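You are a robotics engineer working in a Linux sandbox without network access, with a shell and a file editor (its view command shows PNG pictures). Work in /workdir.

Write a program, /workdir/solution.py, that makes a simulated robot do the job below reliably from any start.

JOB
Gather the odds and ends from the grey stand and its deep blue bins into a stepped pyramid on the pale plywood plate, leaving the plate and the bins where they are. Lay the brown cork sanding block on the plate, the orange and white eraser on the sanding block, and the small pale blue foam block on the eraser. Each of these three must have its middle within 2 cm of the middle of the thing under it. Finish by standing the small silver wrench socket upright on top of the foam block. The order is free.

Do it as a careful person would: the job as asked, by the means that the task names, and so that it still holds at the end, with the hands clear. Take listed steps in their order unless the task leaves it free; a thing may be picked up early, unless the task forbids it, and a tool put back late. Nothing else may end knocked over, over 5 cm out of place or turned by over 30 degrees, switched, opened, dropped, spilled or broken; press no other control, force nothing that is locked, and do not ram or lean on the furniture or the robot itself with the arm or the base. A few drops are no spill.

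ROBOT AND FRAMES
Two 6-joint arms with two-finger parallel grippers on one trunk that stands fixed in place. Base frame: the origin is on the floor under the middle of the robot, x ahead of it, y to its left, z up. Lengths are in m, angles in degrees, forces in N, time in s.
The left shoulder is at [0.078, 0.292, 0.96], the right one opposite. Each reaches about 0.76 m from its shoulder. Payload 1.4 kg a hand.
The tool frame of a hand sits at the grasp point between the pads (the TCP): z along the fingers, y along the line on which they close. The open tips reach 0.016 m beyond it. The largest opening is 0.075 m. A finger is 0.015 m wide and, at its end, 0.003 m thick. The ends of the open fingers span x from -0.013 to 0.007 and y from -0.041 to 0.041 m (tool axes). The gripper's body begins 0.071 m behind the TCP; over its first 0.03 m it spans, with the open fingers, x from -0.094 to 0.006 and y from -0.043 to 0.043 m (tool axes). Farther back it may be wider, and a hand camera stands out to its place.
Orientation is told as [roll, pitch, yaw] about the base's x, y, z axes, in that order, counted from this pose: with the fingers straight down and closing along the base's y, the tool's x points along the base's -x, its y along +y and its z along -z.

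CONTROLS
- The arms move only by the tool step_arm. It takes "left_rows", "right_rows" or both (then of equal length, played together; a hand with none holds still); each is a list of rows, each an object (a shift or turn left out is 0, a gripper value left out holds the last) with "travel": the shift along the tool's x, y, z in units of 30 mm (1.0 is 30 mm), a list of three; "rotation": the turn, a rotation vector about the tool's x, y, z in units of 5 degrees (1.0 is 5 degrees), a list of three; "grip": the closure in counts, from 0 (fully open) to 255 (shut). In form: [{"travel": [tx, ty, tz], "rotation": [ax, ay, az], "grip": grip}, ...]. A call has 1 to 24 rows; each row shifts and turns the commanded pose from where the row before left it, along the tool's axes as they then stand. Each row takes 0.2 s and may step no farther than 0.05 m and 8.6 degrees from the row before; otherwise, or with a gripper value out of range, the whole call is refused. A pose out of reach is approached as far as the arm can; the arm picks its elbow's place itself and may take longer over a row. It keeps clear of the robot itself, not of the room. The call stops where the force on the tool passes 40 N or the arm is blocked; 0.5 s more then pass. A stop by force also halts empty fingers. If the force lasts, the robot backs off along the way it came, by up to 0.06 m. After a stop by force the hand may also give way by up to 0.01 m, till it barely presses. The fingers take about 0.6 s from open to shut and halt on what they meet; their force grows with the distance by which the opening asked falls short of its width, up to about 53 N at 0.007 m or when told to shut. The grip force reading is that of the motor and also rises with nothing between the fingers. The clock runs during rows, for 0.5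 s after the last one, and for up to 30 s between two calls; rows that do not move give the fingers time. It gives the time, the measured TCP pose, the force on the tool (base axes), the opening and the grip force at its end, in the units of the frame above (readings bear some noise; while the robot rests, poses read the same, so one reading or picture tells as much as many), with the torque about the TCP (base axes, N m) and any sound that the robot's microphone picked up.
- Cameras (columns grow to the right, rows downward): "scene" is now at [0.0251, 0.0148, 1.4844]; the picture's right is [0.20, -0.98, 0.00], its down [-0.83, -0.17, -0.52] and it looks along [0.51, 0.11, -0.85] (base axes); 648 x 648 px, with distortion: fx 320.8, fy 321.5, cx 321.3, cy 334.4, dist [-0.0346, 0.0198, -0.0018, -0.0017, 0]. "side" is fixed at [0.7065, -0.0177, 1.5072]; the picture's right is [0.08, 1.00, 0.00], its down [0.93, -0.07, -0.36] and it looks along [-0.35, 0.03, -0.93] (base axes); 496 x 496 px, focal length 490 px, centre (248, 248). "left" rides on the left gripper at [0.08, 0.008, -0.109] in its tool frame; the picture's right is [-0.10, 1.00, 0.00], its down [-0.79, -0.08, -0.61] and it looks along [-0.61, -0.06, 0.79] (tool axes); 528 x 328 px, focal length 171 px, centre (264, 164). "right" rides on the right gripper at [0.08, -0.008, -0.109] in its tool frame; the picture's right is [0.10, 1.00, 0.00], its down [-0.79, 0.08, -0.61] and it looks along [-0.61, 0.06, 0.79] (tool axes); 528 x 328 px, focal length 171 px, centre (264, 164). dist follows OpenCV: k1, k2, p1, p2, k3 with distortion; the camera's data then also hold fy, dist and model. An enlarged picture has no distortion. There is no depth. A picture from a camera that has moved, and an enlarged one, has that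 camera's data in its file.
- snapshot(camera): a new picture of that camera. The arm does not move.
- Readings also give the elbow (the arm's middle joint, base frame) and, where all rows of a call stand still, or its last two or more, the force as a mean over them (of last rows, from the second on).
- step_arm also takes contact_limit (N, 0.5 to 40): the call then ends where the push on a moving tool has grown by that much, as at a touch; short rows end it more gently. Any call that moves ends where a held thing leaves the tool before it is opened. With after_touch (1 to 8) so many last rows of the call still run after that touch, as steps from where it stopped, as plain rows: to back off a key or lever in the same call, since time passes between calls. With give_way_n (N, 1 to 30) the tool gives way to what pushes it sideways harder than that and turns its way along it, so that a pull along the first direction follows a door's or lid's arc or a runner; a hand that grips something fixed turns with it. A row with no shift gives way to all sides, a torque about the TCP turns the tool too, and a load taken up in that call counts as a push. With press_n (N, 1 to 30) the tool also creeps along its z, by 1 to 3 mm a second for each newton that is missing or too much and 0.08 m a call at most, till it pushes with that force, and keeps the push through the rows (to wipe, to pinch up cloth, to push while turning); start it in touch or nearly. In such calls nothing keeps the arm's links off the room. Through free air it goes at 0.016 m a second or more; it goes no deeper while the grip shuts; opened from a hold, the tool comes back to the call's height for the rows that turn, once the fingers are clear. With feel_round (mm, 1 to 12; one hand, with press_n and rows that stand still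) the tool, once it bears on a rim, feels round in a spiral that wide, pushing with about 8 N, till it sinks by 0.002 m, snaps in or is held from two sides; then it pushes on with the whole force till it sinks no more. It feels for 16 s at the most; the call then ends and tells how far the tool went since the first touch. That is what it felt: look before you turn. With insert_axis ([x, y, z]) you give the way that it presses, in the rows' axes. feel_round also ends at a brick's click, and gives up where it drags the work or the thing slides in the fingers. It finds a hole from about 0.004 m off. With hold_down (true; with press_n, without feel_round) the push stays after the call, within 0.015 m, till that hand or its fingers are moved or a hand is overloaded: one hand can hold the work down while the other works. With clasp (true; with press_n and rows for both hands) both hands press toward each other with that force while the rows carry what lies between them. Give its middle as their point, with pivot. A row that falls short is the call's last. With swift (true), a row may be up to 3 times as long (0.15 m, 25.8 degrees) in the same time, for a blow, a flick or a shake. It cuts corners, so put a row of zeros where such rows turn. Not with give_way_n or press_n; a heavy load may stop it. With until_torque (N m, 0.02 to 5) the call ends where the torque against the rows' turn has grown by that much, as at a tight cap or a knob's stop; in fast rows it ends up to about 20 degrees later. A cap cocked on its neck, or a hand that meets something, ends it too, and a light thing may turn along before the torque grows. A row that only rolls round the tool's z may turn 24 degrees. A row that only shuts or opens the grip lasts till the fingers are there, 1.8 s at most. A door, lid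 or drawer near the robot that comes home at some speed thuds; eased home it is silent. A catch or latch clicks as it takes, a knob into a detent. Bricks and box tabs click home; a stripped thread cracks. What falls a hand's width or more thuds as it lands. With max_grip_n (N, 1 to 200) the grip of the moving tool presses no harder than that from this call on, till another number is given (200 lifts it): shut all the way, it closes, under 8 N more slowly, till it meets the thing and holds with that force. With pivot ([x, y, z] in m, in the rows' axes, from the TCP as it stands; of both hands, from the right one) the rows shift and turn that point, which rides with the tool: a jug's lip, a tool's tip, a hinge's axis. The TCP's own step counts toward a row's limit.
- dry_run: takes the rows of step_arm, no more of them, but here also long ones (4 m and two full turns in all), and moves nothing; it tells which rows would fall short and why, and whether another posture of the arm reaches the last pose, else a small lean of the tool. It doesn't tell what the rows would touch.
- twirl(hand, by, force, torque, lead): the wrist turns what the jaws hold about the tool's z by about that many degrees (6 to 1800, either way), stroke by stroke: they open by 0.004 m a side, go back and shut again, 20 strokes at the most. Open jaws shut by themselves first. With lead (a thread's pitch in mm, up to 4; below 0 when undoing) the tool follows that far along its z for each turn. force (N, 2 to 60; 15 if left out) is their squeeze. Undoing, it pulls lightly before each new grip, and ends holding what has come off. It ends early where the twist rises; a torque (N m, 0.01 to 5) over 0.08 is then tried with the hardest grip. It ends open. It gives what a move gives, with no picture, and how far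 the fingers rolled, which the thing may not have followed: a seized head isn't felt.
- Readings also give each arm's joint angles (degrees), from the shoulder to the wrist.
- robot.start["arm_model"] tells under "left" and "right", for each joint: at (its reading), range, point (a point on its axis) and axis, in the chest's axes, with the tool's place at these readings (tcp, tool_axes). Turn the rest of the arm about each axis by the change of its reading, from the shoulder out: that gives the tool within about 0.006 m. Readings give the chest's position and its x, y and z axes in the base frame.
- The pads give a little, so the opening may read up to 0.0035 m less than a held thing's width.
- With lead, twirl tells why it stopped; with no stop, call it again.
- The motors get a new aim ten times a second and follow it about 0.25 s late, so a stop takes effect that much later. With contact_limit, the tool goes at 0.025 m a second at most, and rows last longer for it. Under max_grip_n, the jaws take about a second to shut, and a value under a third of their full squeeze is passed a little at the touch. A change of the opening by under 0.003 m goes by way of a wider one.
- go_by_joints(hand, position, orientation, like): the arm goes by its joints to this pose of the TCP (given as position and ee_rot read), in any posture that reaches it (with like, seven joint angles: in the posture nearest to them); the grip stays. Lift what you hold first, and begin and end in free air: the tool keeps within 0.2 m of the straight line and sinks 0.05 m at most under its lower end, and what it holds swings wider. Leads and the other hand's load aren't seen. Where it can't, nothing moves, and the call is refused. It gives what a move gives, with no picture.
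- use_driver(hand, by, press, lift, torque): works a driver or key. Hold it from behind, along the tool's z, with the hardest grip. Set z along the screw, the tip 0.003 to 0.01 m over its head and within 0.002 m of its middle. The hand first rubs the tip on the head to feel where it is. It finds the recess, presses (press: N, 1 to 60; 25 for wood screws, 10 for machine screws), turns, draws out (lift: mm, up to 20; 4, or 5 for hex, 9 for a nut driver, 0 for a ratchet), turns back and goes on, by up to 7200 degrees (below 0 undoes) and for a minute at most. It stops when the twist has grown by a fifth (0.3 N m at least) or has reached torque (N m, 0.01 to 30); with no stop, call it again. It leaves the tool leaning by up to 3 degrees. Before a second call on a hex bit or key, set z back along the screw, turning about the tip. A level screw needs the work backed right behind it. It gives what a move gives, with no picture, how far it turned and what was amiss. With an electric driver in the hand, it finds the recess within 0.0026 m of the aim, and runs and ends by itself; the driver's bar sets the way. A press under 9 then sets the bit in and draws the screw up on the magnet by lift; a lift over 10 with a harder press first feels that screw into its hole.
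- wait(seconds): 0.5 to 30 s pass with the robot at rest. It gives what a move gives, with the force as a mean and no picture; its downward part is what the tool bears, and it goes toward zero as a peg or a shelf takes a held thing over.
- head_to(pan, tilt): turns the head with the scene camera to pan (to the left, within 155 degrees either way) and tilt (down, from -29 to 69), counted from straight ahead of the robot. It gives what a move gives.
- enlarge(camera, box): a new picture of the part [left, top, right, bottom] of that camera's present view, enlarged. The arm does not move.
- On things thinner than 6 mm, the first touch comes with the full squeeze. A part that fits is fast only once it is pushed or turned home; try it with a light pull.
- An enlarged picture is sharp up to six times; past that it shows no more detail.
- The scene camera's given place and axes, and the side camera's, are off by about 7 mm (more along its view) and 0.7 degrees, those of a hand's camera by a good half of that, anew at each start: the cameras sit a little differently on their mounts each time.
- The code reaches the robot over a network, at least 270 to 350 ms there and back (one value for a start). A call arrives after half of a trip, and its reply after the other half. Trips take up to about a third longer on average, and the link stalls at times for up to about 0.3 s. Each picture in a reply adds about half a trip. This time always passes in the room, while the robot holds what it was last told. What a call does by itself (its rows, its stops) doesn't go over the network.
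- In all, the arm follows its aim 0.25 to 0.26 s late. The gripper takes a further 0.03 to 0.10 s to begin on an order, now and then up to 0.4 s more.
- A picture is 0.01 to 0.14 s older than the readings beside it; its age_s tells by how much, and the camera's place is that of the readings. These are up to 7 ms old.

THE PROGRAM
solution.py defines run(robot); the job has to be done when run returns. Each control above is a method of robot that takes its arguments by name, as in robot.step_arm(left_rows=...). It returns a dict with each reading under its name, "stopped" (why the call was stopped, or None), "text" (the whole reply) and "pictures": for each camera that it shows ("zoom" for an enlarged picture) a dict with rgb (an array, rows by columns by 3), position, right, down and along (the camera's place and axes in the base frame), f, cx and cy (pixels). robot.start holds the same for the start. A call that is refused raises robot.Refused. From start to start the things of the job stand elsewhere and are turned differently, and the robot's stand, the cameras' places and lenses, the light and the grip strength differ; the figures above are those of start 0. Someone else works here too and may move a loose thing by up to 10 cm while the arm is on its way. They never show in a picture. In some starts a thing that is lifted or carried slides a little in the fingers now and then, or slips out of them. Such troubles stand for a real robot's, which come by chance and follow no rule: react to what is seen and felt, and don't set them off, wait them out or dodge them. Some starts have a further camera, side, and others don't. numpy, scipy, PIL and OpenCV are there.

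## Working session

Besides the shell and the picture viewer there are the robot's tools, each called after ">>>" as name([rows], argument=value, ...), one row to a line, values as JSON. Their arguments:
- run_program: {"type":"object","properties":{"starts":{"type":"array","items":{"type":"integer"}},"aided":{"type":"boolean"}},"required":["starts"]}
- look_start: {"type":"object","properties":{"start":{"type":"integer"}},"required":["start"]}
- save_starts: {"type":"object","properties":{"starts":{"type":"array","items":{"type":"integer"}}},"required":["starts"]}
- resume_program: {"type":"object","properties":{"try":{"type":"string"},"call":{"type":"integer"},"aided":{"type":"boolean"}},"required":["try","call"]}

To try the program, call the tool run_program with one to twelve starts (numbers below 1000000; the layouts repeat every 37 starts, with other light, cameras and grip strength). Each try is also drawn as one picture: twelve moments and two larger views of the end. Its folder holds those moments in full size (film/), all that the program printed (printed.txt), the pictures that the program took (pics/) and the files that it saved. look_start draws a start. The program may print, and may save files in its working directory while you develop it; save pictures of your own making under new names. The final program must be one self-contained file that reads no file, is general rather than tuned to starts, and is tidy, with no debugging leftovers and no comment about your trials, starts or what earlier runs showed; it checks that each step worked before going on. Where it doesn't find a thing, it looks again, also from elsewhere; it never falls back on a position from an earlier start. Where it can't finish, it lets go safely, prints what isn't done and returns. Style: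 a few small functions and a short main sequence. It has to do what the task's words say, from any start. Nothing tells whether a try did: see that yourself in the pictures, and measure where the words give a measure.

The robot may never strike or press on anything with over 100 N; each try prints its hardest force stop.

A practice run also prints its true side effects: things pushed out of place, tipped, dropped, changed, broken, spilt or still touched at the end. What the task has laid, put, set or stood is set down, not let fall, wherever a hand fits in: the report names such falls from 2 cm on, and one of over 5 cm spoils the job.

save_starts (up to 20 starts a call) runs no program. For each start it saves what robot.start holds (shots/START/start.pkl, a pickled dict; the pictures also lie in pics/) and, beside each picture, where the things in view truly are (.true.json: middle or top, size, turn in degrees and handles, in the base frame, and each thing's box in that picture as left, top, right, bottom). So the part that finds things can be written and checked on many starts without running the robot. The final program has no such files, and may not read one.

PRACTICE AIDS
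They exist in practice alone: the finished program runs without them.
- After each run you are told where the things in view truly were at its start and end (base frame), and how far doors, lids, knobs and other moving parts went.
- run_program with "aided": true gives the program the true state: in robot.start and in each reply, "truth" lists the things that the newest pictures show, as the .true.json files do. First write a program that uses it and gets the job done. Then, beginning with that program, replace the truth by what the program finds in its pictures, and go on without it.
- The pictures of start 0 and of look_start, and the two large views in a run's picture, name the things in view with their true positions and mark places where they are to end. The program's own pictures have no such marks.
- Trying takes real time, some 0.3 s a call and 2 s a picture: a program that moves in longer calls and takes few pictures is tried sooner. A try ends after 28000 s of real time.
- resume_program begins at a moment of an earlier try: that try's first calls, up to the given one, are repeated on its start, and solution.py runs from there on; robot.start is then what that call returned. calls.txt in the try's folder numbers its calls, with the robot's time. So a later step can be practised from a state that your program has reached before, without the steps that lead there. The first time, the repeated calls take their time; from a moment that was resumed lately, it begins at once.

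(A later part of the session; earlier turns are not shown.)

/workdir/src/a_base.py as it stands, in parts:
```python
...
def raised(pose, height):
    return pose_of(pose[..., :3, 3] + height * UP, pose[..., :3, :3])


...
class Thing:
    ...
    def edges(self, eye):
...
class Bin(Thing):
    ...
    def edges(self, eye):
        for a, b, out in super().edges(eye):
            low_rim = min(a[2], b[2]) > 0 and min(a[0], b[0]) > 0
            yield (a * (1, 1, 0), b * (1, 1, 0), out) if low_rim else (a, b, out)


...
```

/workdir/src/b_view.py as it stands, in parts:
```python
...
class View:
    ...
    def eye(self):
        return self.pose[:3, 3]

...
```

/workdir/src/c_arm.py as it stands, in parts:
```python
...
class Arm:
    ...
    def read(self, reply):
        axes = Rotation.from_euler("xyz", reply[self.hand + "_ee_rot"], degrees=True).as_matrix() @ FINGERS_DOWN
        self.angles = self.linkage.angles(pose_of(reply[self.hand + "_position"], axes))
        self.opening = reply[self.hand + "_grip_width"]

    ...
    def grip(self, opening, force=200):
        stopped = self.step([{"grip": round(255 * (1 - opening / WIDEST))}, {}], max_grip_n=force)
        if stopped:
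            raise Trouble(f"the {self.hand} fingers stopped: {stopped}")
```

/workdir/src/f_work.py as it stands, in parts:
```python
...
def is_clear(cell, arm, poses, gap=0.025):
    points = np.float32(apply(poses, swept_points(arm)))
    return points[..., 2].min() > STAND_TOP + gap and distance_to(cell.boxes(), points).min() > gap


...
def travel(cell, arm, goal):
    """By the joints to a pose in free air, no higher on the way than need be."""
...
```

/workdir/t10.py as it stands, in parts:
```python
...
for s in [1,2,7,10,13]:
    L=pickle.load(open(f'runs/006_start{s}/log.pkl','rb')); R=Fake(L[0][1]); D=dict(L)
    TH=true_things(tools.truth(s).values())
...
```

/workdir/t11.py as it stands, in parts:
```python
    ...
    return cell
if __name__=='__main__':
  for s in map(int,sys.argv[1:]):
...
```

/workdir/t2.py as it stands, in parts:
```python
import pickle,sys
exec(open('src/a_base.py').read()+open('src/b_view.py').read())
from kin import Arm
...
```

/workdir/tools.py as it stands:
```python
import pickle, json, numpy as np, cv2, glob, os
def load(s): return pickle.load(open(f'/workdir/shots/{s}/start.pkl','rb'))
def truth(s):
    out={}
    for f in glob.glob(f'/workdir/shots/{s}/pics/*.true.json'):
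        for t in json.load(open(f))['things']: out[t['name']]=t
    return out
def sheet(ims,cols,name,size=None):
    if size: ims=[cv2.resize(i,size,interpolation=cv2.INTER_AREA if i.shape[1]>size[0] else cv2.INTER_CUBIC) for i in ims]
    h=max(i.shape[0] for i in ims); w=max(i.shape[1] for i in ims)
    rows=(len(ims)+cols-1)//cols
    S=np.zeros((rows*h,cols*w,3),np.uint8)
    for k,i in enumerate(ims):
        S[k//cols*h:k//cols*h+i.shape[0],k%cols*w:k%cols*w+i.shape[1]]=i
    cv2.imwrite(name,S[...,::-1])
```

```bash
cd /workdir && cat src/d_cell.py src/e_plan.py
```

```text
# ---------------------------------------------------------------- seeing the work

RESTING = spread(0.02, 0.0003, 0.2, 8.0)  # doubt about a thing just found lying flat


class Cell:
    """The robot and what it knows of the things on the stand."""

    def __init__(self, robot):
        self.robot, self.belief = robot, Belief()
        self.head = Head(robot, self.belief)
        self.arms = [Arm(robot, hand, self.belief) for hand in ("left", "right")]
        self.things, self.bins, self.seen_on_stand = {}, [], []

    def others(self, thing=None):
        return [other for other in [*self.things.values(), *self.bins] if other is not thing]

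    def boxes(self, but=None, grow=0.0):
        return [box for other in self.others(but) for box in other.boxes(grow)]

    def enter(self, thing, covariance):
        self.belief.loosen(thing, covariance, keep=0.0)
        if thing.kind == "bin":
            self.bins.append(thing)
        else:
            self.things[thing.kind] = thing

    def forget(self, thing):
        if thing.kind == "bin":
            self.bins.remove(thing)
        else:
            self.things.pop(thing.kind, None)

    def ground(self, kind, points):
        """The height of what a thing of this kind would lie on at these points."""
        height = np.full(points.shape[:-1], STAND_TOP)
        below = [] if kind == "bin" else self.bins + [self.things[k] for k in STACK[:STACK.index(kind)] if k in self.things]
        for other in below:
            top = STAND_TOP + BIN_FLOOR if other.kind == "bin" else other.top
            height = np.where(other.covers(points), np.maximum(height, top), height)
        return height


def is_good(found, least=1.0):
    return found.contrast > 0.3 * least and found.strength > 0.3 * least


def observe(cell, source, view, thing, least=1.0):
    """Looks for a thing where it is believed to be and learns from it. Tells if it was there."""
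    view.pose = source.camera()
    links = {part: -lever(thing.middle - view.eye) @ link for part, link in source.camera_errors().items()}
    links[thing] = np.eye(6)
    prior = cell.belief.doubt(links) + spread(0.0007, 0.0007, 0.3, 0.4)
    found = fit(view, thing, cell.boxes(thing, 0.001), prior)
    if not is_good(found, least) or found.twist @ np.linalg.solve(prior, found.twist) > 40:
        return False
    cell.belief.update(links, prior, found)
    view.pose = source.camera()
    return True


def share_in_view(cell, view, thing):
    """How much of the thing's outline the picture should show."""
    points = thing.outline(view.eye, thing.pose)[0].mean(1)
    shown = np.isfinite(sample(view.shades, view.pixels(points))[:, 0])
    return np.mean(shown & ~hidden_by(cell.boxes(thing, 0.001), view.eye, points))


def likely_spots(cell, view, model, area):
    """Places in an area for the thing's middle at which the picture has its colour."""
    height, spacing = model.extent(UP), np.clip(0.2 * np.median(model.half), 0.002, 0.008)
    spots = grid(*(np.arange(low, high, spacing) for low, high in area.T), [0])
    spots[:, 2] = cell.ground(model.kind, spots) + height
    likeness = view.likeness(model.kind)
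    if model.kind != "socket":
        near = cv2.dilate(np.nan_to_num(likeness), np.ones((9, 9)))
        return spots[sample(near, view.pixels(spots)) > 0.5]
    for radius, count in ((0.013, 4), (0.02, 12)):
        ring = spots[:, None] + height * UP + radius * about(2, np.arange(count) * 360 / count)[:, :, 0]
        darker = sample(likeness, view.pixels(spots + height * UP))[:, None] - sample(likeness, view.pixels(ring))
        spots = spots[(darker > 0.25).mean(1) > 0.74]
    return spots[~hidden_by(cell.boxes(cell.things.get("socket")), view.eye, spots + height * UP)]


def candidates(cell, view, kind, area, rest):
    """The poses within an area, resting on the side `rest`, that best match the picture's colours."""
    model = make_thing(kind, pose_of(axes=rest))
    spots = likely_spots(cell, view, model, area)
    if not len(spots):
        return []
    yaws = [0] if kind == "socket" else np.arange(0, 360 if kind == "eraser" else 180, 15)
    scores, centre = [], spots.mean(0)
    for yaw in yaws:
        marks = model.marks(view.eye, pose_of(centre, about(2, yaw) @ rest), 1.5 / view.scale(centre))
        marks = [points[::len(points) // 36 + 1] - centre for points in marks]
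        scores.append(view.contrast(kind, *(view.pixels(spots[:, None] + points) for points in marks)))
    best, poses = np.max(scores, 0), []
    for _ in range(6):
        index = np.argmax(best)
        if best[index] > 0.25:
            poses.append(pose_of(spots[index], about(2, yaws[np.argmax(scores, 0)[index]]) @ rest))
        best[length(spots - spots[index]) < min(model.half[1] + 0.005, 0.04)] = 0
    return poses + [pose @ pose_of(axes=about(2, 180)) for pose in poses if kind == "bin"]


def search(cell, view, kind, area):
    """What in an area may be a thing of this kind, the best first."""
    finds = []
    for pose in candidates(cell, view, kind, area, np.eye(3)):
        thing = make_thing(kind, pose)
        for _ in range(2):
            found = fit(view, thing, cell.boxes(cell.things.get(kind), 0.001), spread(0.006, 0.003, 0.5, 8.0))
            thing.correct(found.twist * (1, 1, 0, 0, 0, 1))
        thing.pose[2, 3] += cell.ground(kind, thing.middle) - thing.foot
        taken = kind == "bin" and any(other.covers(thing.middle, 0.06) for other in cell.bins)
        if is_good(found) and not taken:
            finds.append((min(found.contrast, 1.0) + 2 * found.strength, thing))
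    return [thing for _, thing in sorted(finds, key=lambda find: -find[0])]


def locate(cell, source, view, kind, area):
    """Finds a thing in a picture and takes it into the belief. Tells if it was found."""
    view.pose = source.camera()
    for thing in search(cell, view, kind, area)[:3]:
        cell.enter(thing, RESTING)
        small = source is cell.head and thing.half.max() < 0.04
        if observe(cell, source, source.view(corners(around(thing.middle, 0.05))) if small else view, thing, 1.3):
            return True
        cell.forget(thing)
    return False


def corners(area):
    return grid(*area.T, [STAND_TOP])


def around(point, reach):
    return point[:2] + np.array([[-reach], [reach]])


def refit_held(arm, view):
    """Finds how the held thing now sits between the fingers."""
    for slide in (0.0015, 0.006):
        prior = np.diag(np.array([slide, 0.0005, slide, 0.015, 25 * slide, 0.015]) ** 2)
        found = fit(view, arm.held, [], prior)
        if is_good(found, 1.3) and found.twist @ np.linalg.solve(prior, found.twist) < 12:
            arm.held.correct(found.twist)
            return


def look(cell, arm, wanted):
    """Takes a hand camera picture and learns from all it shows. The wanted thing must be there."""
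    view = arm.view(cell.robot.snapshot(camera=arm.hand)["pictures"][arm.hand], cell.things["plate"].middle)
    if arm.held:
        refit_held(arm, view)
        view.mask(apply(arm.held.pose, grid(*[(-1, 1)] * 3) * arm.held.half))
    view.pose = arm.camera()
    seen = wanted is None or observe(cell, arm, view, wanted)
    for thing in sorted(cell.others(wanted), key=lambda other: (other.kind == "bin", length(other.middle - view.eye))):
        if view.scale(thing.middle) > 400 and share_in_view(cell, view, thing) > 0.25:
            observe(cell, arm, view, thing, 1.3)
    if not seen:
        cell.belief.loosen(wanted, spread(0.008, 0.001, 1.0, 8.0))
        if not observe(cell, arm, view, wanted, 1.2):
            cell.forget(wanted)
            locate(cell, arm, view, wanted.kind, around(wanted.middle, 0.13))
            raise Trouble(f"the {wanted.kind} is not where it was")


# ---------------------------------------------------------------- planning

Plan = namedtuple("Plan", "cost arm opening grasp release")  # the tool in the thing's frame; the thing at its goal
GRIP_FORCE = {"block": 50, "eraser": 25, "foam": 20, "socket": 30}
SIDES = np.array([np.eye(3), about(0, 180), about(0, 90), about(0, -90), about(1, 90), about(1, -90)])


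def points_along(*path, spacing=0.005):
    return np.vstack([np.linspace(a, b, int(length(np.subtract(b, a)) / spacing) + 2) for a, b in zip(path, path[1:])])


def hand_points(arm, opening):
    """Points on the edges of fingers, body, motor and camera in the tool frame."""
    parts = [arm.mount[:3, 3] + (0.007, 0, -0.009) + 0.012 * grid(*[(-1, 1)] * 3) @ arm.mount[:3, :3].T,
             points_along((-0.014, 0, -0.113), arm.mount[:3, 3]), points_along((-0.09, 0, -0.09), (-0.09, 0, -0.125))]
    for (inner, back, tip, front), side in zip(Fingers(opening, pose_of()).corners, (1, -1)):
        parts += [points_along(*back), points_along(*front), points_along(back[4], front[4]), inner[:2], tip[:2],
                  points_along(back[5] * (1, 0, 1), back[5]), points_along(front[5] * (1, 0, 1), front[5]),
                  points_along((-0.094, side * 0.043, -0.095), (0.006, side * 0.043, -0.095)),
                  points_along((-0.044, side * 0.031, -0.095), (-0.044, side * 0.031, -0.2), spacing=0.01)]
    return np.vstack(parts)


def obstacles(cell, but=None):
    """Boxes for the things, the stand, and what may stand to either side of it."""
    axes = cell.bins[0].pose[:3, :3]
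    left = max([0.405] + [other.middle @ axes[:, 0] + 0.13 for other in cell.bins])
    right = min([-0.37] + [other.middle @ axes[:, 0] - 0.11 for other in cell.others()])
    middles = [(STAND_TOP - 1) * UP, (left + 1) * axes[:, 0], (right - 1) * axes[:, 0] + UP]
    return cell.boxes(but) + [(pose_of(middle, about(2, yaw_of(axes))), np.ones(3)) for middle in middles]


def yaw_of(axes):
    """The heading of the x axis or, if that stands steeply, of the y axis."""
    return np.degrees(np.arctan2(*axes[1::-1, 0 if abs(axes[2, 0]) < 0.7 else 1]))


def crowding(poses, points, boxes):
    """Cost of coming near boxes: the fingertips need 3 mm, the rest of the hand 14 mm."""
    wanted = np.float32(np.interp(-points[:, 2], (-0.012, 0.045), (0.003, 0.014)))
    room = (distance_to(boxes, np.float32(apply(poses, points))) / wanted).min(-1)
    return np.where(room > 0.1, 10 * (1 - np.minimum(room, 1)) ** 2, np.inf)


def strain(arm, poses):
    """Cost of working near the arm's limits, at these poses and on the way down to them."""
    cost, steep = np.full(poses.shape[:-2], np.inf), poses[..., 2, 2] < -0.45
    margin = np.minimum(arm.margin(poses[steep]), arm.margin(raised(poses[steep], 0.13)) + 3)
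    swing = length(poses[steep][:, :3, 1] - arm.pose()[:3, 1])
    cost[steep] = np.where(margin > 0, 2 * ramp(margin, 16, 0) ** 2 + 0.15 * swing, np.inf)
    return cost


def grips_on(thing):
    """Ways to hold a thing as it lies: tool poses, the middles of their contact, widths and costs."""
    upright = thing.kind == "socket" and abs(thing.pose[2, 2]) > 0.7
    depth = 0.65 * (thing.top - thing.foot) + 0.001
    for yaw in np.arange(0, 360, 15) if upright else yaw_of(thing.pose) + np.arange(0, 360, 90):
        heading = about(2, yaw)
        width, play = 2 * thing.extent(heading[:, 1]), thing.extent(heading[:, 0]) - 0.013
        if width > WIDEST - 0.008:
            continue
        for pitch, shift in grid(np.arange(-44, 57, 4), np.linspace(-play, play, 2 * max(0, int(play / 0.01)) + 1) * (play > 0.01)):
            axes, slope = heading @ about(1, -pitch) @ FINGERS_DOWN, np.radians(pitch)
            sunk = (depth - 0.008 * abs(np.sin(slope))) / 2
            contact = np.r_[(thing.middle + shift * heading[:, 0])[:2], thing.top - sunk]
            pad = np.array([-0.003, 0, 0.016]) - np.array([0.1, 0, 1]) * sunk / np.cos(slope)
            cost = (pitch / (25 if upright else 45)) ** 2 + (shift / 0.035) ** 2
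            yield pose_of(contact - axes @ pad, axes), contact, heading[:, 0], width, cost


def leaning_grasps(grip):
    """The grip's pose with small rolls and yaws that the fingers will set right, and their costs."""
    pose, contact, forward = grip[:3]
    roll, yaw = grid((0, -3, 3, -6, 6, -9, 9, -12, 12), (0, -8, 8)).T
    leans = about(2, yaw) @ turn(np.radians(roll)[:, None] * forward)
    return pose_of(contact, leans) @ pose_of(-contact) @ pose, (roll / 8) ** 2 + (yaw / 10) ** 2


class Goal:
    """Where a thing is to be set down: in the middle of another thing, or at a spot on the stand."""

    def __init__(self, support=None, spot=None):
        self.support, self.spot = support, spot

    def pose(self, kind, axes):
        """The thing's pose there for axes relative to the support."""
        axes = about(2, yaw_of(self.support.pose) if self.support else 0) @ axes
        x, y, level = (*self.support.middle[:2], self.support.top) if self.support else self.spot
        return pose_of(np.array([x, y, level]) + np.multiply.outer(np.abs(axes[..., 2, :]) @ SIZES[kind] / 2, UP), axes)

    def turns(self, kind):
        """The ways in which the thing may lie there, and their costs: flat and in line is best."""
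        sides = SIDES if kind == "foam" or not self.support else SIDES[:2]
        yaws = np.arange(0, 360, 15)
        askew = np.abs(np.sin(np.radians(yaws))) * (0.0 if kind == "socket" or not self.support else 0.8)
        costs = askew[:, None] + 1.5 * (np.arange(len(sides)) > 1)
        return (about(2, yaws)[:, None] @ sides).reshape(-1, 3, 3), costs.ravel()


def cheapest(poses, costs, points, boxes):
    """Index and cost of the best pose once crowding is counted."""
    costs, open_ones = costs.copy(), np.isfinite(costs)
    if open_ones.any():
        costs[open_ones] += crowding(poses[open_ones], points, boxes)
    return np.argmin(costs), costs.min()


def release_options(arm, kind, goal, holds):
    """Tool poses that set the thing down when the tool is at `holds` in its frame, and their costs."""
    axes, costs = goal.turns(kind)
    poses = goal.pose(kind, axes) @ holds[..., None, :, :]
    return poses, costs + strain(arm, poses)


def opening_for(width, play):
    return min(WIDEST, width + 2 * play)


def plan_transfer(cell, thing, goal, arms):
    """The best way for one of these arms to take the thing to the goal in one grip, or None."""
    grips, to_thing = list(grips_on(thing)), np.linalg.inv(thing.pose)
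    holds = to_thing @ np.array([grip[0] for grip in grips])
    grasps, lean_costs = map(np.array, zip(*map(leaning_grasps, grips)))
    around_grasp, around_goal = obstacles(cell), obstacles(cell, thing)
    best = Plan(np.inf, *[None] * 4)
    for arm in arms:
        grasp_costs = np.array([grip[4] for grip in grips])[:, None] + lean_costs + strain(arm, grasps)
        releases, release_costs = release_options(arm, thing.kind, goal, holds)
        bounds = grasp_costs.min(1) + release_costs.min(1)
        for k in np.argsort(bounds):
            if bounds[k] >= best.cost:
                break
            for opening, tight in {opening_for(grips[k][3], 0.015): 0.0, opening_for(grips[k][3], 0.007): 0.4}.items():
                points = hand_points(arm, opening)
                i, cost = cheapest(grasps[k], grasp_costs[k] + tight, points, around_grasp)
                if cost + release_costs[k].min() < best.cost:
                    j, more = cheapest(releases[k], release_costs[k], points, around_goal)
                    if cost + more < best.cost:
                        best = Plan(cost + more, arm, opening, to_thing @ grasps[k, i],
                                    releases[k, j] @ np.linalg.inv(holds[k]))
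    return best if best.arm else None


def free_spots(cell, thing, near):
    """Goals on clear parts of the stand between the things first seen there, those near a point first."""
    axes = about(2, yaw_of(cell.bins[0].pose))
    taken = np.array(cell.seen_on_stand) @ axes
    spots = grid(*(np.arange(low, high, 0.01) for low, high in zip(taken.min(0)[:2], taken.max(0)[:2])), [STAND_TOP]) @ axes.T
    spots = spots[distance_to(cell.boxes(thing, 0.02), np.float32(spots)) > thing.half.max()]
    spots = spots[cell.ground("plate", spots) == STAND_TOP]
    for _ in range(8):
        if len(spots):
            spot = spots[np.argmin(length(spots - near))]
            spots = spots[length(spots - spot) > 0.06]
            yield Goal(spot=spot)


def plan_route(cell, thing, goal):
    """The first leg of the best way to the goal: straight there or, to grip anew, by way of the stand."""
    plan = plan_transfer(cell, thing, goal, cell.arms) if goal else None
    best = (plan.cost, plan, goal) if plan else (np.inf, None, None)
    for stop in free_spots(cell, thing, cell.things["plate"].middle) if best[0] > 4.5 else ():
        first = plan_transfer(cell, thing, stop, cell.arms)
        if first and first.cost + 1.5 < best[0]:
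            lying, thing.pose = thing.pose, first.release
            second = plan_transfer(cell, thing, goal, cell.arms) if goal else first._replace(cost=0.0)
            thing.pose = lying
            if second and first.cost + 1.5 + second.cost < best[0]:
                best = (first.cost + 1.5 + second.cost, first, stop)
    if best[1] is None:
        raise Trouble(f"no hand can take the {thing.kind} where it belongs")
    return best[1:]
```

```bash
cd /workdir && cat src/f_work.py tail.py dev.py build.sh
```

```text
# ---------------------------------------------------------------- moving things

def swept_points(arm):
    """Points of the hand and of what it holds, in the tool frame."""
    load = apply(arm.held.pose, grid(*[np.linspace(-1, 1, 5)] * 3) * arm.held.half) if arm.held else np.zeros((0, 3))
    return np.vstack([hand_points(arm, arm.opening), load])


def is_clear(cell, arm, poses, gap=0.025):
    points = np.float32(apply(poses, swept_points(arm)))
    return points[..., 2].min() > STAND_TOP + gap and distance_to(cell.boxes(), points).min() > gap


def hovering(cell, arm, pose, least=0.06):
    """The pose raised until the hand is well clear of everything."""
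    lifts = np.arange(least, 0.25, 0.01)
    return raised(pose, next((lift for lift in lifts if is_clear(cell, arm, raised(pose, lift))), lifts[-1]))


def back_off(cell, arm, least=0.0):
    """Straight up, until the hand is well clear of everything."""
    goal = hovering(cell, arm, arm.pose(), least)
    if goal[2, 3] > arm.pose()[2, 3] + 0.005:
        arm.move(goal)


def travel(cell, arm, goal):
    """By the joints to a pose in free air, no higher on the way than need be."""
    start = arm.pose()
    for level in np.arange(min(start[2, 3], goal[2, 3]), 1.1, 0.02):
        up, over = (raised(pose, max(0.0, level - pose[2, 3])) for pose in (start, goal))
        sweep = np.linspace(arm.angles_for(up), arm.angles_for(over), 30)
        if is_clear(cell, arm, arm.pose_at(sweep[1:]), 0.02):
            return arm.follow(np.vstack([arm.angles_for(straight(start, up)), sweep, arm.angles_for(straight(over, goal))]))
    raise Trouble(f"the {arm.hand} arm has no clear way")


def park(cell, arm):
    """Out of the head camera's view and the other arm's way."""
    goal = pose_of((0.34, 0.3 * arm.side, 1.08), about(1, -40) @ FINGERS_DOWN)
    if length((arm.pose() - goal)[:3, 3]) > 0.04:
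        back_off(cell, arm)
        travel(cell, arm, goal)


def descend(cell, arm, target, stops):
    """Down toward target() in stages, each (height above it, the thing that must be in view there)."""
    for height, wanted in stops:
        if arm.pose()[2, 3] > target()[2, 3] + height + 0.012:
            arm.move(raised(target(), height))
            look(cell, arm, wanted)
        arm.settle(raised(target(), min(height, arm.pose()[2, 3] - target()[2, 3])), 0.001 + 0.03 * height)


def hover_to_grip(cell, thing, plan, goal):
    """Brings the hand over the thing, looks, and plans again with what it saw."""
    arm = plan.arm
    park(cell, cell.arms[arm is cell.arms[0]])
    for _ in range(3):
        if abs(arm.opening - plan.opening) > 0.003:
            arm.grip(plan.opening)
        travel(cell, arm, hovering(cell, arm, thing.pose @ plan.grasp))
        look(cell, arm, thing)
        plan = plan_transfer(cell, thing, goal, [arm])
        if plan is None:
            raise Trouble(f"the {arm.hand} hand cannot get at the {thing.kind}")
        way = twist_between(arm.pose(), thing.pose @ plan.grasp)
        if length(way[:2]) < 0.008 and length(way[3:]) < 0.1 and abs(arm.opening - plan.opening) < 0.003:
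            break
    return plan


def as_gripped(thing, tool):
    """The thing in the tool frame once the pads have centred and squared it."""
    pose = np.linalg.inv(tool) @ thing.pose
    across = pose[1, :3]
    face = np.sign(across) * (np.abs(across) == np.abs(across).max())
    if thing.kind == "socket" and not face[2]:
        face = unit(across * (1, 1, 0))
    return make_thing(thing.kind, pose_of(pose[:3, 3] * (1, 0, 1), turn(np.cross(pose[:3, :3] @ face, (0, 1, 0))) @ pose[:3, :3]))


def check_hold(arm):
    if abs(arm.opening - 2 * arm.held.extent(np.array([0, 1, 0])) + 0.001) > 0.005:
        kind, arm.held = arm.held.kind, None
        raise Trouble(f"the {kind} is not between the fingers")


def pick(cell, thing, plan, goal):
    plan = hover_to_grip(cell, thing, plan, goal)
    arm, depth = plan.arm, 0.65 * (thing.top - thing.foot)

    def target():
        return thing.pose @ plan.grasp

    descend(cell, arm, target, [(0.06, thing), (depth + 0.012, thing)])
    arm.move(target(), 0.01, free=False)
    look(cell, arm, thing)
    arm.settle(target(), 0.0025, free=False)
    if length((arm.pose() - target())[:3, 3]) > 0.007:
        raise Trouble(f"the fingers did not get round the {thing.kind}")
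    cell.forget(thing)
    arm.held = as_gripped(thing, arm.pose())
    arm.grip(0.0, GRIP_FORCE[thing.kind])
    check_hold(arm)
    back_off(cell, arm, 0.03)
    return arm


def hover_to_release(cell, arm, goal):
    """Carries the held thing over the goal and looks. Gives how it is to lie and how far to open."""
    kind, width = arm.held.kind, arm.opening
    for _ in range(3):
        check_hold(arm)
        poses, costs = release_options(arm, kind, goal, np.linalg.inv(arm.held.pose))
        options = [(*cheapest(poses, costs + tight, hand_points(arm, opening), obstacles(cell)), opening)
                   for opening, tight in ((opening_for(width, 0.015), 0.0), (opening_for(width, 0.007), 0.4))]
        index, cost, opening = min(options, key=lambda option: option[1])
        if not np.isfinite(cost):
            return None
        way = twist_between(arm.pose(), poses[index])
        if _ and length(way[:2]) < 0.008 and length(way[3:]) < 0.1:
            break
        travel(cell, arm, hovering(cell, arm, poses[index], 0.045))
        look(cell, arm, goal.support)
    return goal.turns(kind)[0][index], opening


def set_down(cell, arm, goal):
    """Sets the held thing down at the goal or, where this grip does not allow it, on the stand."""
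    for goal in itertools.chain([goal] if goal else [], free_spots(cell, arm.held, arm.pose()[:3, 3])):
        choice = hover_to_release(cell, arm, goal)
        if choice:
            break
    else:
        raise Trouble(f"there is no room to set the {arm.held.kind} down")
    thing, (axes, opening) = arm.held, choice

    def target():
        return goal.pose(thing.kind, axes) @ np.linalg.inv(thing.pose)

    descend(cell, arm, target, [(0.045, goal.support), (0.01, None)])
    check_hold(arm)
    arm.move(raised(target(), -0.002), 0.005, free=False)
    placed = goal.pose(thing.kind, axes)
    placed[:2, 3] = (arm.pose() @ thing.pose)[:2, 3]
    arm.grip(opening)
    arm.held, thing.pose = None, placed
    cell.enter(thing, spread(0.003, 0.0004, 0.4, 4.0))
    back_off(cell, arm, 0.05)
    look(cell, arm, thing)


# ---------------------------------------------------------------- the job

def missing(cell):
    known = list(cell.things) + [arm.held.kind for arm in cell.arms if arm.held]
    return ["bin"] * (2 - len(cell.bins)) + [kind for kind in STACK if kind not in known]


def survey(cell):
    """Finds whatever is not known, with the head camera."""
    if not missing(cell):
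        return
    for arm in cell.arms:
        park(cell, arm)
    view = cell.head.view(corners(WORK_AREA))
    for kind in missing(cell):
        locate(cell, cell.head, view, kind, WORK_AREA)
    if missing(cell):
        raise Trouble("not found: " + ", ".join(missing(cell)))
    cell.seen_on_stand += [thing.middle for thing in cell.others()]


def rests_on(thing, support):
    return abs(thing.foot - support.top) < 0.004 and support.covers(thing.middle)


def is_stacked(cell, kind):
    """Whether it lies flat, safely and centred on the thing that belongs under it."""
    thing, support = cell.things.get(kind), cell.things.get(STACK[STACK.index(kind) - 1])
    return bool(thing and support and rests_on(thing, support) and support.covers(thing.middle, -0.004)
                and length((thing.middle - support.middle)[:2]) < 0.015
                and (kind == "foam" or abs(thing.pose[2, 2]) > 0.95))


def not_done(cell):
    return [kind for kind in STACK[1:] if not is_stacked(cell, kind)]


def next_move(cell):
    """The kind to move next and its goal; None for a thing that only has to get out of the way."""
    kind = not_done(cell)[0]
    support = cell.things[STACK[STACK.index(kind) - 1]]
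    for arm in cell.arms:
        if arm.held:
            return arm.held.kind, Goal(support) if arm.held.kind == kind else None
    pile = [support, cell.things[kind]]
    for upper in STACK[STACK.index(kind) + 1:]:
        pile += [cell.things[upper]] * any(rests_on(cell.things[upper], lower) for lower in pile)
    return (kind, Goal(support)) if len(pile) == 2 else (pile[-1].kind, None)


def move_next(cell):
    kind, goal = next_move(cell)
    arm = next((arm for arm in cell.arms if arm.held), None)
    if arm is None:
        plan, goal = plan_route(cell, cell.things[kind], goal)
        arm = pick(cell, cell.things[kind], plan, goal)
    set_down(cell, arm, goal)


def final_check(cell):
    """With both hands clear, the head camera must see the whole stack."""
    for arm in cell.arms:
        park(cell, arm)
    view = cell.head.view(corners(around(cell.things["plate"].middle, 0.1)))
    for kind in STACK:
        if not observe(cell, cell.head, view, cell.things[kind], 0.8):
            cell.forget(cell.things[kind])
    return not not_done(cell)


def recover(cell):
    """After trouble: open empty hands a little and lift both clear."""
    for arm in cell.arms:
        try:
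            if arm.held:
                check_hold(arm)
        except Trouble as trouble:
            print(trouble)
        try:
            if not arm.held and arm.opening < 0.04:
                arm.grip(0.045)
            back_off(cell, arm)
        except Trouble as trouble:
            print(trouble)


def run(robot):
    cell = Cell(robot)
    for _ in range(16):
        try:
            survey(cell)
            if not_done(cell):
                move_next(cell)
            elif final_check(cell):
                print("The stack stands.")
                return
        except Trouble as trouble:
            print(trouble)
            recover(cell)
    print("Not stacked:", ", ".join(not_done(cell)))


# ---- debug tail
import pickle as _pk, sys as _sys, types as _ty, io as _io, time as _time, traceback as _tb
_G = globals()
_m = _ty.ModuleType('solmod'); _sys.modules['solmod'] = _m
for _k, _v in list(_G.items()):
    if isinstance(_v, type) and _v.__module__ == Thing.__module__ or _k in ('Thing', 'Fit', 'Plan'):
        setattr(_m, _k, _v)
for _v in list(vars(_m).values()):
    if isinstance(_v, type): _v.__module__ = 'solmod'
_NM = {'plywood hatch blank':'plate','sanding block':'block','eraser':'eraser','foam offcut':'foam','wrench socket':'socket','tubing bin':'bin0','spares bin':'bin1'}
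class _S: calls=[]; t=0; truth={}; cell=None; log=None; n=0; states={}; fits=[]; view=None
np.set_printoptions(precision=1, suppress=True, linewidth=220)
def _log(*a): print(f'[{_S.n:3d} {_S.t:5.1f}]', *a, file=_S.log, flush=True)
class _P(_pk.Pickler):
    def persistent_id(s, o):
        if isinstance(o, _Robot): return 'robot'
        if isinstance(o, np.ndarray) and o.shape == (648, 648, 3): return 'rgb'
def _state():
    b = _io.BytesIO(); _P(b).dump(_S.cell); return b.getvalue()
class _Robot:
    def __init__(s, r): s._r = r; s.start = r.start; s.Refused = r.Refused; s._keep('start', {}, r.start)
    def _keep(s, name, k, r):
        _S.t = r.get('t', _S.t)
        for t in r.get('truth') or []:
            if t['name'] in _NM:
                o = _S.truth.get(_NM[t['name']])
                if o and length(np.subtract(o['centre'], t['centre'])) > 0.002 and _NM[t['name']] not in [a.held.kind for a in _S.cell.arms if a.held]:
                    _log('   TRUTH moved', _NM[t['name']], np.subtract(t['centre'], o['centre']) * 1000, 'tilt', t.get('tilt'))
                _S.truth[_NM[t['name']]] = t
        c = {a: b for a, b in r.items() if a != 'pictures'}
        c['pictures'] = {n: {**p, 'rgb': cv2.imencode('.png', np.ascontiguousarray(p['rgb']))[1]} for n, p in (r.get('pictures') or {}).items()}
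        _S.calls.append((name, k, c, _state() if _S.cell and c['pictures'] else None))
        if r.get('stopped'): _log('   STOPPED', r['stopped'])
        if 'thud' in r.get('text', ''): _log('   THUD')
    def __getattr__(s, name):
        def f(**k):
            r = getattr(s._r, name)(**k); _S.n += 1; s._keep(name, k, r); return r
        return f
def _wrap(owner, name):
    def deco(w):
        old = owner[name] if isinstance(owner, dict) else getattr(owner, name)
        new = lambda *a, **k: w(old, *a, **k)
        owner.__setitem__(name, new) if isinstance(owner, dict) else setattr(owner, name, new)
    return deco
@_wrap(Cell, '__init__')
def _(old, c, r): old(c, r); _S.cell = c
@_wrap(_G, 'fit')
def _(old, view, thing, boxes, prior):
    f = old(view, thing, boxes, prior); _S.view = view
    P = thing.outline(view.eye, nudged(thing.pose, f.twist))[0]
    P = P[~hidden_by(boxes, view.eye, P.mean(1)) & (((P - view.eye) @ view.pose[:3, 2]).min(1) > .02)]
    _S.fits.append((_S.n, thing.kind, f.contrast, f.strength, f.twist @ np.linalg.solve(prior, f.twist), f.twist, view.pixels(P), is_good(f, 1.3)))
    return f
def _fs(k): return ' '.join(f'{x[1][:3]}:{x[2]:.2f}/{x[3]:.2f}/{x[4]:.0f}' for x in _S.fits[k:][:9])
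@_wrap(_G, 'look')
def _(old, cell, arm, wanted):
    k = len(_S.fits); p = arm.pose(); w = wanted.middle.copy() if wanted else 0; h = arm.held.pose.copy() if arm.held else None
    try: old(cell, arm, wanted)
    finally:
        rel = ((wanted.middle - w if wanted else 0) - (arm.pose() - p)[:3, 3]) * 1000
        e = twist_between(h, arm.held.pose) if arm.held else None
        _log('  look', arm.hand[0], f'z{p[2,3]:.3f}', 'jump', rel, '' if e is None else f'held {e[[0,2]]*1000} {np.degrees(e[4]):.1f}', _fs(k))
@_wrap(_G, 'observe')
def _(old, cell, source, view, thing, least=1.0):
    k = len(_S.fits); r = old(cell, source, view, thing, least)
    if source is cell.head:
        t = _S.truth.get(thing.kind)
        _log('  head', r, _fs(k), thing.middle * 1000, (thing.middle - t['centre']) * 1000 if t else '')
    return r
@_wrap(Arm, 'follow')
def _(old, arm, path, pace=0.03, free=True):
    d = length((arm.pose_at(path[-1]) - arm.pose())[:3, 3])
    try: old(arm, path, pace, free)
    finally: _log('    move', arm.hand[0], f'{d*1000:.0f}', 'miss', (arm.pose() - arm.pose_at(path[-1]))[:3, 3] * 1000)
@_wrap(Arm, 'grip')
def _(old, arm, opening, force=200):
    try: old(arm, opening, force)
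    finally:
        t = _S.truth.get(arm.held.kind) if arm.held else None
        _log('    grip', f'{opening:.4f} -> {arm.opening:.4f}', ((arm.pose() @ arm.held.pose)[:3, 3] - t['centre']) * 1000 if t else '')
def _desc(P):
    yaw = np.degrees(np.arctan2(-P[0,1], P[1,1])); R = about(2, -yaw) @ P[:3,:3]
    return f'y{yaw:.0f} p{np.degrees(np.arctan2(R[0,2],-R[2,2])):.0f} r{np.degrees(np.arcsin(P[2,1])):.0f}'
@_wrap(_G, 'hover_to_grip')
def _(old, cell, thing, plan, goal):
    _log('PICK', thing.kind, plan.arm.hand, f'{plan.cost:.1f}', _desc(thing.pose @ plan.grasp), 'to', goal.support.kind if goal.support else goal.spot * 1000)
    p = old(cell, thing, plan, goal); _log(' plan', f'{p.cost:.1f} w{p.opening*1000:.0f}', _desc(thing.pose @ p.grasp), p.grasp[:3, 3] * 1000); return p
@_wrap(_G, 'set_down')
def _(old, cell, arm, goal):
    k = arm.held.kind; _log('PLACE', k); old(cell, arm, goal)
    if goal and goal.support:
        t, u = _S.truth.get(k), _S.truth.get(goal.support.kind)
        _log('PLACED', k, 'believed', (cell.things[k].middle - goal.support.middle) * 1000, 'true', np.subtract(t['centre'], u['centre']) * 1000 if t and u else '')
@_wrap(_G, 'recover')
def _(old, cell): _log('TROUBLE', _sys.exc_info()[1]); old(cell)
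_run = run
def run(robot):
    _S.log = open('trace.txt', 'w'); _S.calls = []; _S.fits = []; _S.n = 0; _S.cell = None; _S.truth = {}
    try: _run(_Robot(robot))
    except Exception: _log('CRASH', _tb.format_exc()); raise
    finally: _pk.dump((_S.calls, _S.fits), open('log.pkl', 'wb')); _log('END')
import pickle,sys,glob,time
exec(''.join(open(f).read() for f in sorted(glob.glob('/workdir/src/*.py'))))
import tools
from tools import sheet,load
np.set_printoptions(precision=1,suppress=True,linewidth=200)
NM={'plywood hatch blank':'plate','sanding block':'block','eraser':'eraser','foam offcut':'foam','wrench socket':'socket','tubing bin':'bin','spares bin':'bin'}
def true_things(tr):
    out={}
    for t in tr:
        if t['name'] in NM:
            k=NM[t['name']]; out[k if k!='bin' else t['name']]=make_thing(k,pose_of(t['centre'],about(2,t['yaw']-90 if k=='bin' else t['yaw'])))
    return out
def draw(im,view,thing,pose=None,boxes=(),k=1,c=(0,255,0)):
    P,_=thing.outline(view.eye,thing.pose if pose is None else pose)
    P=P[~hidden_by(boxes,view.eye,P.mean(1))&(((P-view.eye)@view.pose[:3,2]).min(1)>.02)]
    for e in view.pixels(P): cv2.polylines(im,[np.round(((e+.5)*k-.5)*16).astype(np.int32)],False,c,1,cv2.LINE_AA,4)
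def tool_pose(r,h): return pose_of(r[h+'_position'],Rotation.from_euler('xyz',r[h+'_ee_rot'],degrees=True).as_matrix()@FINGERS_DOWN)
#!/bin/bash
cd /workdir; cat src/*.py > solution.py; [ "$1" = final ] || cat tail.py >> solution.py; python -c "import solution" && wc -l solution.py
```

```bash
cd /workdir && python - <<'E'
import re
def sub(f,a,b):
    s=open(f).read(); assert s.count(a)==1,(f,a,s.count(a)); open(f,'w').write(s.replace(a,b))
sub('src/a_base.py',"        for a, b, out in super().edges(eye):\n","        for a, b, out in super().edges(np.r_[eye[:2], max(eye[2], self.half[2] + 0.001)]):\n")
sub('src/f_work.py','''def hovering(cell, arm, pose, least=0.06):
    """The pose raised until the hand is well clear of everything."""
    lifts = np.arange(least, 0.25, 0.01)
    return raised(pose, next((lift for lift in lifts if is_clear(cell, arm, raised(pose, lift))), lifts[-1]))''',
'''def hovering(cell, arm, pose, least=0.06, gap=0.025):
    """The pose raised until the hand is well clear of everything."""
    lifts = np.arange(least, 0.25, 0.01)
    return raised(pose, next((lift for lift in lifts if is_clear(cell, arm, raised(pose, lift), gap)), lifts[-1]))''')
sub('src/f_work.py','''    for _ in range(3):
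        if abs(arm.opening - plan.opening) > 0.003:
            arm.grip(plan.opening)
        travel(cell, arm, hovering(cell, arm, thing.pose @ plan.grasp))''','''    for gap in (0.039, 0.025, 0.025):
        if abs(arm.opening - plan.opening) > 0.003:
            arm.grip(plan.opening)
        travel(cell, arm, hovering(cell, arm, thing.pose @ plan.grasp, gap=gap))''')
E
cat > tools_edit.py <<'E'
def sub(f,a,b):
    s=open(f).read(); assert s.count(a)==1,(f,a,s.count(a)); open(f,'w').write(s.replace(a,b))
E
cat > lv.py <<'E'
"""python lv.py RUN call call ... : draws the fits on the pictures of these calls -> /tmp/lv.png"""
import sys,pickle,types,io,glob,cv2,numpy as np
src=''.join(open(f).read() for f in sorted(glob.glob('/workdir/src/*.py')))
m=types.ModuleType('solmod'); sys.modules['solmod']=m; exec(src,m.__dict__)
def load(run):
    d=glob.glob(f'/workdir/runs/{run}*')[0]; return pickle.load(open(d+'/log.pkl','rb'))
def pic(c):
    n,p=next(iter(c[2]['pictures'].items())); return {**p,'rgb':cv2.imdecode(p['rgb'],1)}
class U(pickle.Unpickler):
    def persistent_load(s,k): return None if k=='robot' else np.zeros((648,648,3),np.uint8)
def state(c): return U(io.BytesIO(c[3])).load()
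def tile(calls,fits,n,k=1.5,raw=False):
    im=pic(calls[n])['rgb'][...,::-1]; k=k*528/max(im.shape[1],528) if im.shape[0]!=im.shape[1] else k*328/im.shape[0]
    im=cv2.resize(im,None,fx=k,fy=k,interpolation=cv2.INTER_CUBIC)
    for f in fits:
        if f[0]==n and not raw:
            for e in f[6]:
                if np.abs(e).max()<5000: cv2.polylines(im,[np.round(((e+.5)*k-.5)*16).astype(np.int32)],False,(0,255,0) if f[7] else (0,0,255),1,cv2.LINE_AA,4)
    cv2.putText(im,str(n),(4,16),0,.6,(0,255,255),2); return im
def sheet(ims,cols=2):
    h=max(i.shape[0] for i in ims); w=max(i.shape[1] for i in ims); out=np.zeros((h*((len(ims)+cols-1)//cols),w*cols,3),np.uint8)
    for k,i in enumerate(ims): out[k//cols*h:k//cols*h+i.shape[0],k%cols*w:k%cols*w+i.shape[1]]=i
    return out
if __name__=='__main__':
    calls,fits=load(sys.argv[1]); a=[x for x in sys.argv[2:] if x!='raw']
    ns=[int(x) for x in a] or [n for n,c in enumerate(calls) if n and c[2]['pictures']]
    k=1.5 if len(ns)<=6 else 1 if len(ns)<=12 else .75
    cv2.imwrite('/tmp/lv.png',sheet([tile(calls,fits,n,k,'raw' in sys.argv) for n in ns],2 if len(ns)<=6 else 3 if len(ns)<=12 else 5)); print('ok',ns)
E
./build.sh
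```

```text
1424 solution.py
```

>>> run_program(starts=[3,0], aided=true)

```text
start 3: the program ran to its end; ended at 105 s after 69 calls; force stops 0; side effects: none; picture: runs/009_start3/film.png
truly, at the start (base frame, m): sanding block middle [0.618, 0.018, 0.615], turned 180.0 degrees; plywood hatch blank middle [0.358, 0.033, 0.606], turned -146.0 degrees; eraser middle [0.387, 0.264, 0.61], turned 180.0 degrees; foam offcut middle [0.557, 0.244, 0.615], turned 180.0 degrees; wrench socket middle [0.443, -0.125, 0.614], turned -128.0 degrees; tubing bin middle [0.387, 0.264, 0.662], turned 180.0 degrees; spares bin middle [0.557, 0.264, 0.662], turned 180.0 degrees; maroon dust sheet middle [0.297, 0.501, 0.67], its own corners [[0.621, 0.532, 0.372], [-0.008, 0.516, 0.382], [-0.042, 0.474, 0.484], [0.616, 0.474, 0.492]], 7% lying open
truly, at the end (base frame, m): sanding block middle [0.362, 0.036, 0.627], turned -146.0 degrees; plywood hatch blank middle [0.358, 0.033, 0.606], turned -146.0 degrees; eraser middle [0.352, 0.33, 0.61], turned 178.0 degrees; foam offcut middle [0.557, 0.244, 0.615], turned 180.0 degrees; wrench socket middle [0.443, -0.125, 0.614], turned -128.0 degrees; tubing bin middle [0.387, 0.264, 0.662], turned 180.0 degrees
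the eraser is not where it was
the eraser is not where it was
not found: eraser
not found: eraser
not found: eraser
not found: eraser
not found: eraser
not found: eraser
not found: eraser
no hand can take the eraser where it belongs
no hand can take the eraser where it belongs
no hand can take the eraser where it belongs
no hand can take the eraser where it belongs
no hand can take the eraser where it belongs
no hand can take the eraser where it belongs
Not stacked: eraser, foam, socket

start 0: the program ran to its end; ended at 165 s after 93 calls; force stops 0; side effects: none; picture: runs/009_start0/film.png
truly, at the start (base frame, m): sanding block middle [0.672, -0.068, 0.615], turned 180.0 degrees; plywood hatch blank middle [0.51, -0.127, 0.606], turned -9.0 degrees; eraser middle [0.387, 0.151, 0.61], turned 180.0 degrees; foam offcut middle [0.557, 0.131, 0.615], turned 180.0 degrees; wrench socket middle [0.355, -0.141, 0.614], turned -18.0 degrees; tubing bin middle [0.387, 0.151, 0.662], turned 180.0 degrees; spares bin middle [0.557, 0.151, 0.662], turned 180.0 degrees; maroon dust sheet middle [0.297, 0.501, 0.67], its own corners [[0.621, 0.532, 0.372], [-0.008, 0.516, 0.382], [-0.042, 0.474, 0.484], [0.616, 0.474, 0.492]], 7% lying open
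truly, at the end (base frame, m): sanding block middle [0.509, -0.127, 0.627], turned 171.0 degrees; plywood hatch blank middle [0.51, -0.127, 0.606], turned -9.0 degrees; eraser middle [0.508, -0.128, 0.648], turned 171.0 degrees; foam offcut middle [0.599, 0.176, 0.615], turned 179.0 degrees; wrench socket middle [0.355, -0.141, 0.614], turned -18.0 degrees; spares bin middle [0.557, 0.151, 0.662], turned 180.0 degrees; tubing bin middle [0.387, 0.151, 0.662], turned 180.0 degrees; blue parts bin middle [0.786, 0.156, 0.637], turned -169.0 degrees; spanner middle [0.788, 0.141, 0.608], turned -92.0 degrees
the foam is not where it was
no hand can take the foam where it belongs
no hand can take the foam where it belongs
no hand can take the foam where it belongs
no hand can take the foam where it belongs
no hand can take the foam where it belongs
no hand can take the foam where it belongs
no hand can take the foam where it belongs
no hand can take the foam where it belongs
no hand can take the foam where it belongs
no hand can take the foam where it belongs
no hand can take the foam where it belongs
no hand can take the foam where it belongs
Not stacked: foam, socket
```

```bash
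cd /workdir && cat runs/009_start3/trace.txt | cut -c1-220 | sed -n '1,200p' | grep -v "^$" | tail -62
```

```text
[ 23  38.0]   look r z0.648 jump [-0.2  0.   1. ] held [ 0.3 -0.3] 0.2 blo:0.95/0.80/0 pla:1.00/0.55/1 soc:0.47/0.51/0 bin:0.60/0.52/1
[ 24  40.2]     move r 11 miss [2.3 2.7 3.4]
[ 25  42.1]     grip 0.0750 -> 0.0750 [-1.9 -7.7  1.9]
[ 26  44.2]     move r 50 miss [3.  2.7 4.2]
[ 27  44.2]   look r z0.694 jump [-1.1 -1.7 -0.5]  blo:0.99/0.74/0 soc:1.13/0.65/1 bin:0.56/0.56/1
[ 27  44.2] PLACED block believed [ 0.8  1.6 21. ] true [ 4.  3. 21.]
[ 27  44.2] PICK eraser left 2.9 y90 p0 r3 to block
[ 28  50.3]     move r 503 miss [-1.6 -0.8  3.2]
[ 29  54.4]     move l 316 miss [-2.5  0.3 -3.3]
[ 30  54.4]   look l z0.770 jump [2.5 1.9 1.5]  era:0.99/0.59/3 foa:1.00/0.74/1 bin:0.71/0.78/5 bin:0.95/0.67/1
[ 30  54.4]  plan 4.0 w75 y90 p-0 r3 [-0.6  3.4 13.2]
[ 31  58.0]    TRUTH moved eraser [-22.  41.   0.] tilt 0
[ 31  58.0]     move l 85 miss [ 1.1 -0.4 -1.3]
[ 32  58.0]    TRUTH moved eraser [-13.  25.   0.] tilt 0
[ 32  58.0]   look l z0.682 jump [ 0.1 -0.2 -0.1]  era:0.00/0.00/0 era:0.00/0.00/0 era:0.70/0.54/0 era:0.71/0.53/0 era:0.60/0.22/0 era:0.66/0.19/8 era:0.56/0.16/0 era:0.54/0.19/0 era:0.46/0.60/1
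[ 32  58.0] TROUBLE the eraser is not where it was
[ 33  60.8]     move l 40 miss [-0.1  0.2 -1.2]
[ 33  60.8] PICK eraser left 5.5 y-2 p-0 r0 to block
[ 34  67.3]     grip 0.0520 -> 0.0522 
[ 35  71.0]     move l 91 miss [ 1.6  0.9 -0. ]
[ 36  71.0]   look l z0.774 jump [-0.1  6.8 -0.4]  era:0.78/0.56/3 blo:0.96/0.69/1 pla:0.84/0.54/3 soc:0.65/0.67/3 bin:0.79/0.63/1
[ 36  71.0]  plan 4.7 w52 y-1 p-4 r3 [-20.6  -0.6  13.9]
[ 37  74.9]     move l 90 miss [-1.3 -1.2  0.4]
[ 38  74.9]   look l z0.684 jump [-1.3 -1.2 -1.7]  era:0.00/0.00/0 bin:0.81/0.56/2 era:0.00/0.00/0 era:0.55/0.29/1 era:0.47/0.34/0 era:0.75/0.21/0 era:0.83/0.14/0 era:0.62/0.24/0 era:0.60/0.28/1
[ 38  74.9] TROUBLE the eraser is not where it was
[ 39  77.3]     move l 20 miss [ 0.8 -0.6  0.4]
[ 40  81.2]     move l 374 miss [ 0.4 -1.1  4. ]
[ 42  81.2]   head False era:0.67/0.24/0 [220.5 427.8 606. ] [-131.5   97.8   -4. ]
[ 43  81.2]   head False era:0.67/0.22/0 [220.4 426.5 606. ] [-131.6   96.5   -4. ]
[ 44  81.2]   head False era:0.55/0.33/0 [526.1 429.9 606. ] [174.1  99.9  -4. ]
[ 44  81.2] TROUBLE not found: eraser
[ 46  81.2]   head False era:0.67/0.25/0 [220.6 426.5 606. ] [-131.4   96.5   -4. ]
[ 47  81.2]   head False era:0.67/0.26/0 [220.8 427.4 606. ] [-131.2   97.4   -4. ]
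[ 48  81.2]   head False era:0.49/0.16/0 [527.8 431.1 606. ] [175.8 101.1  -4. ]
[ 48  81.2] TROUBLE not found: eraser
[ 50  81.2]   head False era:0.53/0.27/0 [527.  430.7 606. ] [175.  100.7  -4. ]
[ 51  81.2]   head False era:0.67/0.24/0 [220.4 426.3 606. ] [-131.6   96.3   -4. ]
[ 52  81.2]   head False era:0.67/0.24/0 [220.7 427.6 606. ] [-131.3   97.6   -4. ]
[ 52  81.2] TROUBLE not found: eraser
[ 54  81.2]   head False era:0.49/0.20/1 [526.7 430.5 606. ] [174.7 100.5  -4. ]
[ 55  81.2]   head False era:0.66/0.21/0 [220.4 426.9 606. ] [-131.6   96.9   -4. ]
[ 56  81.2]   head False era:0.67/0.25/0 [221.3 433.4 606. ] [-130.7  103.4   -4. ]
[ 56  81.2] TROUBLE not found: eraser
[ 58  81.2]   head False era:0.67/0.21/0 [220.5 425.5 606. ] [-131.5   95.5   -4. ]
[ 59  81.2]   head False era:0.67/0.22/0 [221.2 432.9 606. ] [-130.8  102.9   -4. ]
[ 60  81.2]   head False era:0.55/0.13/0 [522.7 428.1 606. ] [170.7  98.1  -4. ]
[ 60  81.2] TROUBLE not found: eraser
[ 62  81.2]   head False era:0.66/0.24/1 [220.2 426.9 606. ] [-131.8   96.9   -4. ]
[ 63  81.2]   head False era:0.67/0.25/0 [221.4 433.4 606. ] [-130.6  103.4   -4. ]
[ 63  81.2] TROUBLE not found: eraser
[ 65  81.2]   head False era:0.67/0.24/0 [221.2 434.  606. ] [-130.8  104.    -4. ]
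[ 66  81.2]   head False era:0.67/0.21/0 [220.2 427.1 606. ] [-131.8   97.1   -4. ]
[ 67  81.2]   head False era:0.57/0.19/1 [526.4 430.4 606. ] [174.4 100.4  -4. ]
[ 67  81.2] TROUBLE not found: eraser
[ 69  81.2]   head True era:0.50/0.41/0 [532.  423.6 606. ] [180.   93.6  -4. ]
[ 69  81.2] TROUBLE no hand can take the eraser where it belongs
[ 69  81.2] TROUBLE no hand can take the eraser where it belongs
[ 69  81.2] TROUBLE no hand can take the eraser where it belongs
[ 69  81.2] TROUBLE no hand can take the eraser where it belongs
[ 69  81.2] TROUBLE no hand can take the eraser where it belongs
[ 69  81.2] TROUBLE no hand can take the eraser where it belongs
[ 69  81.2] END
```

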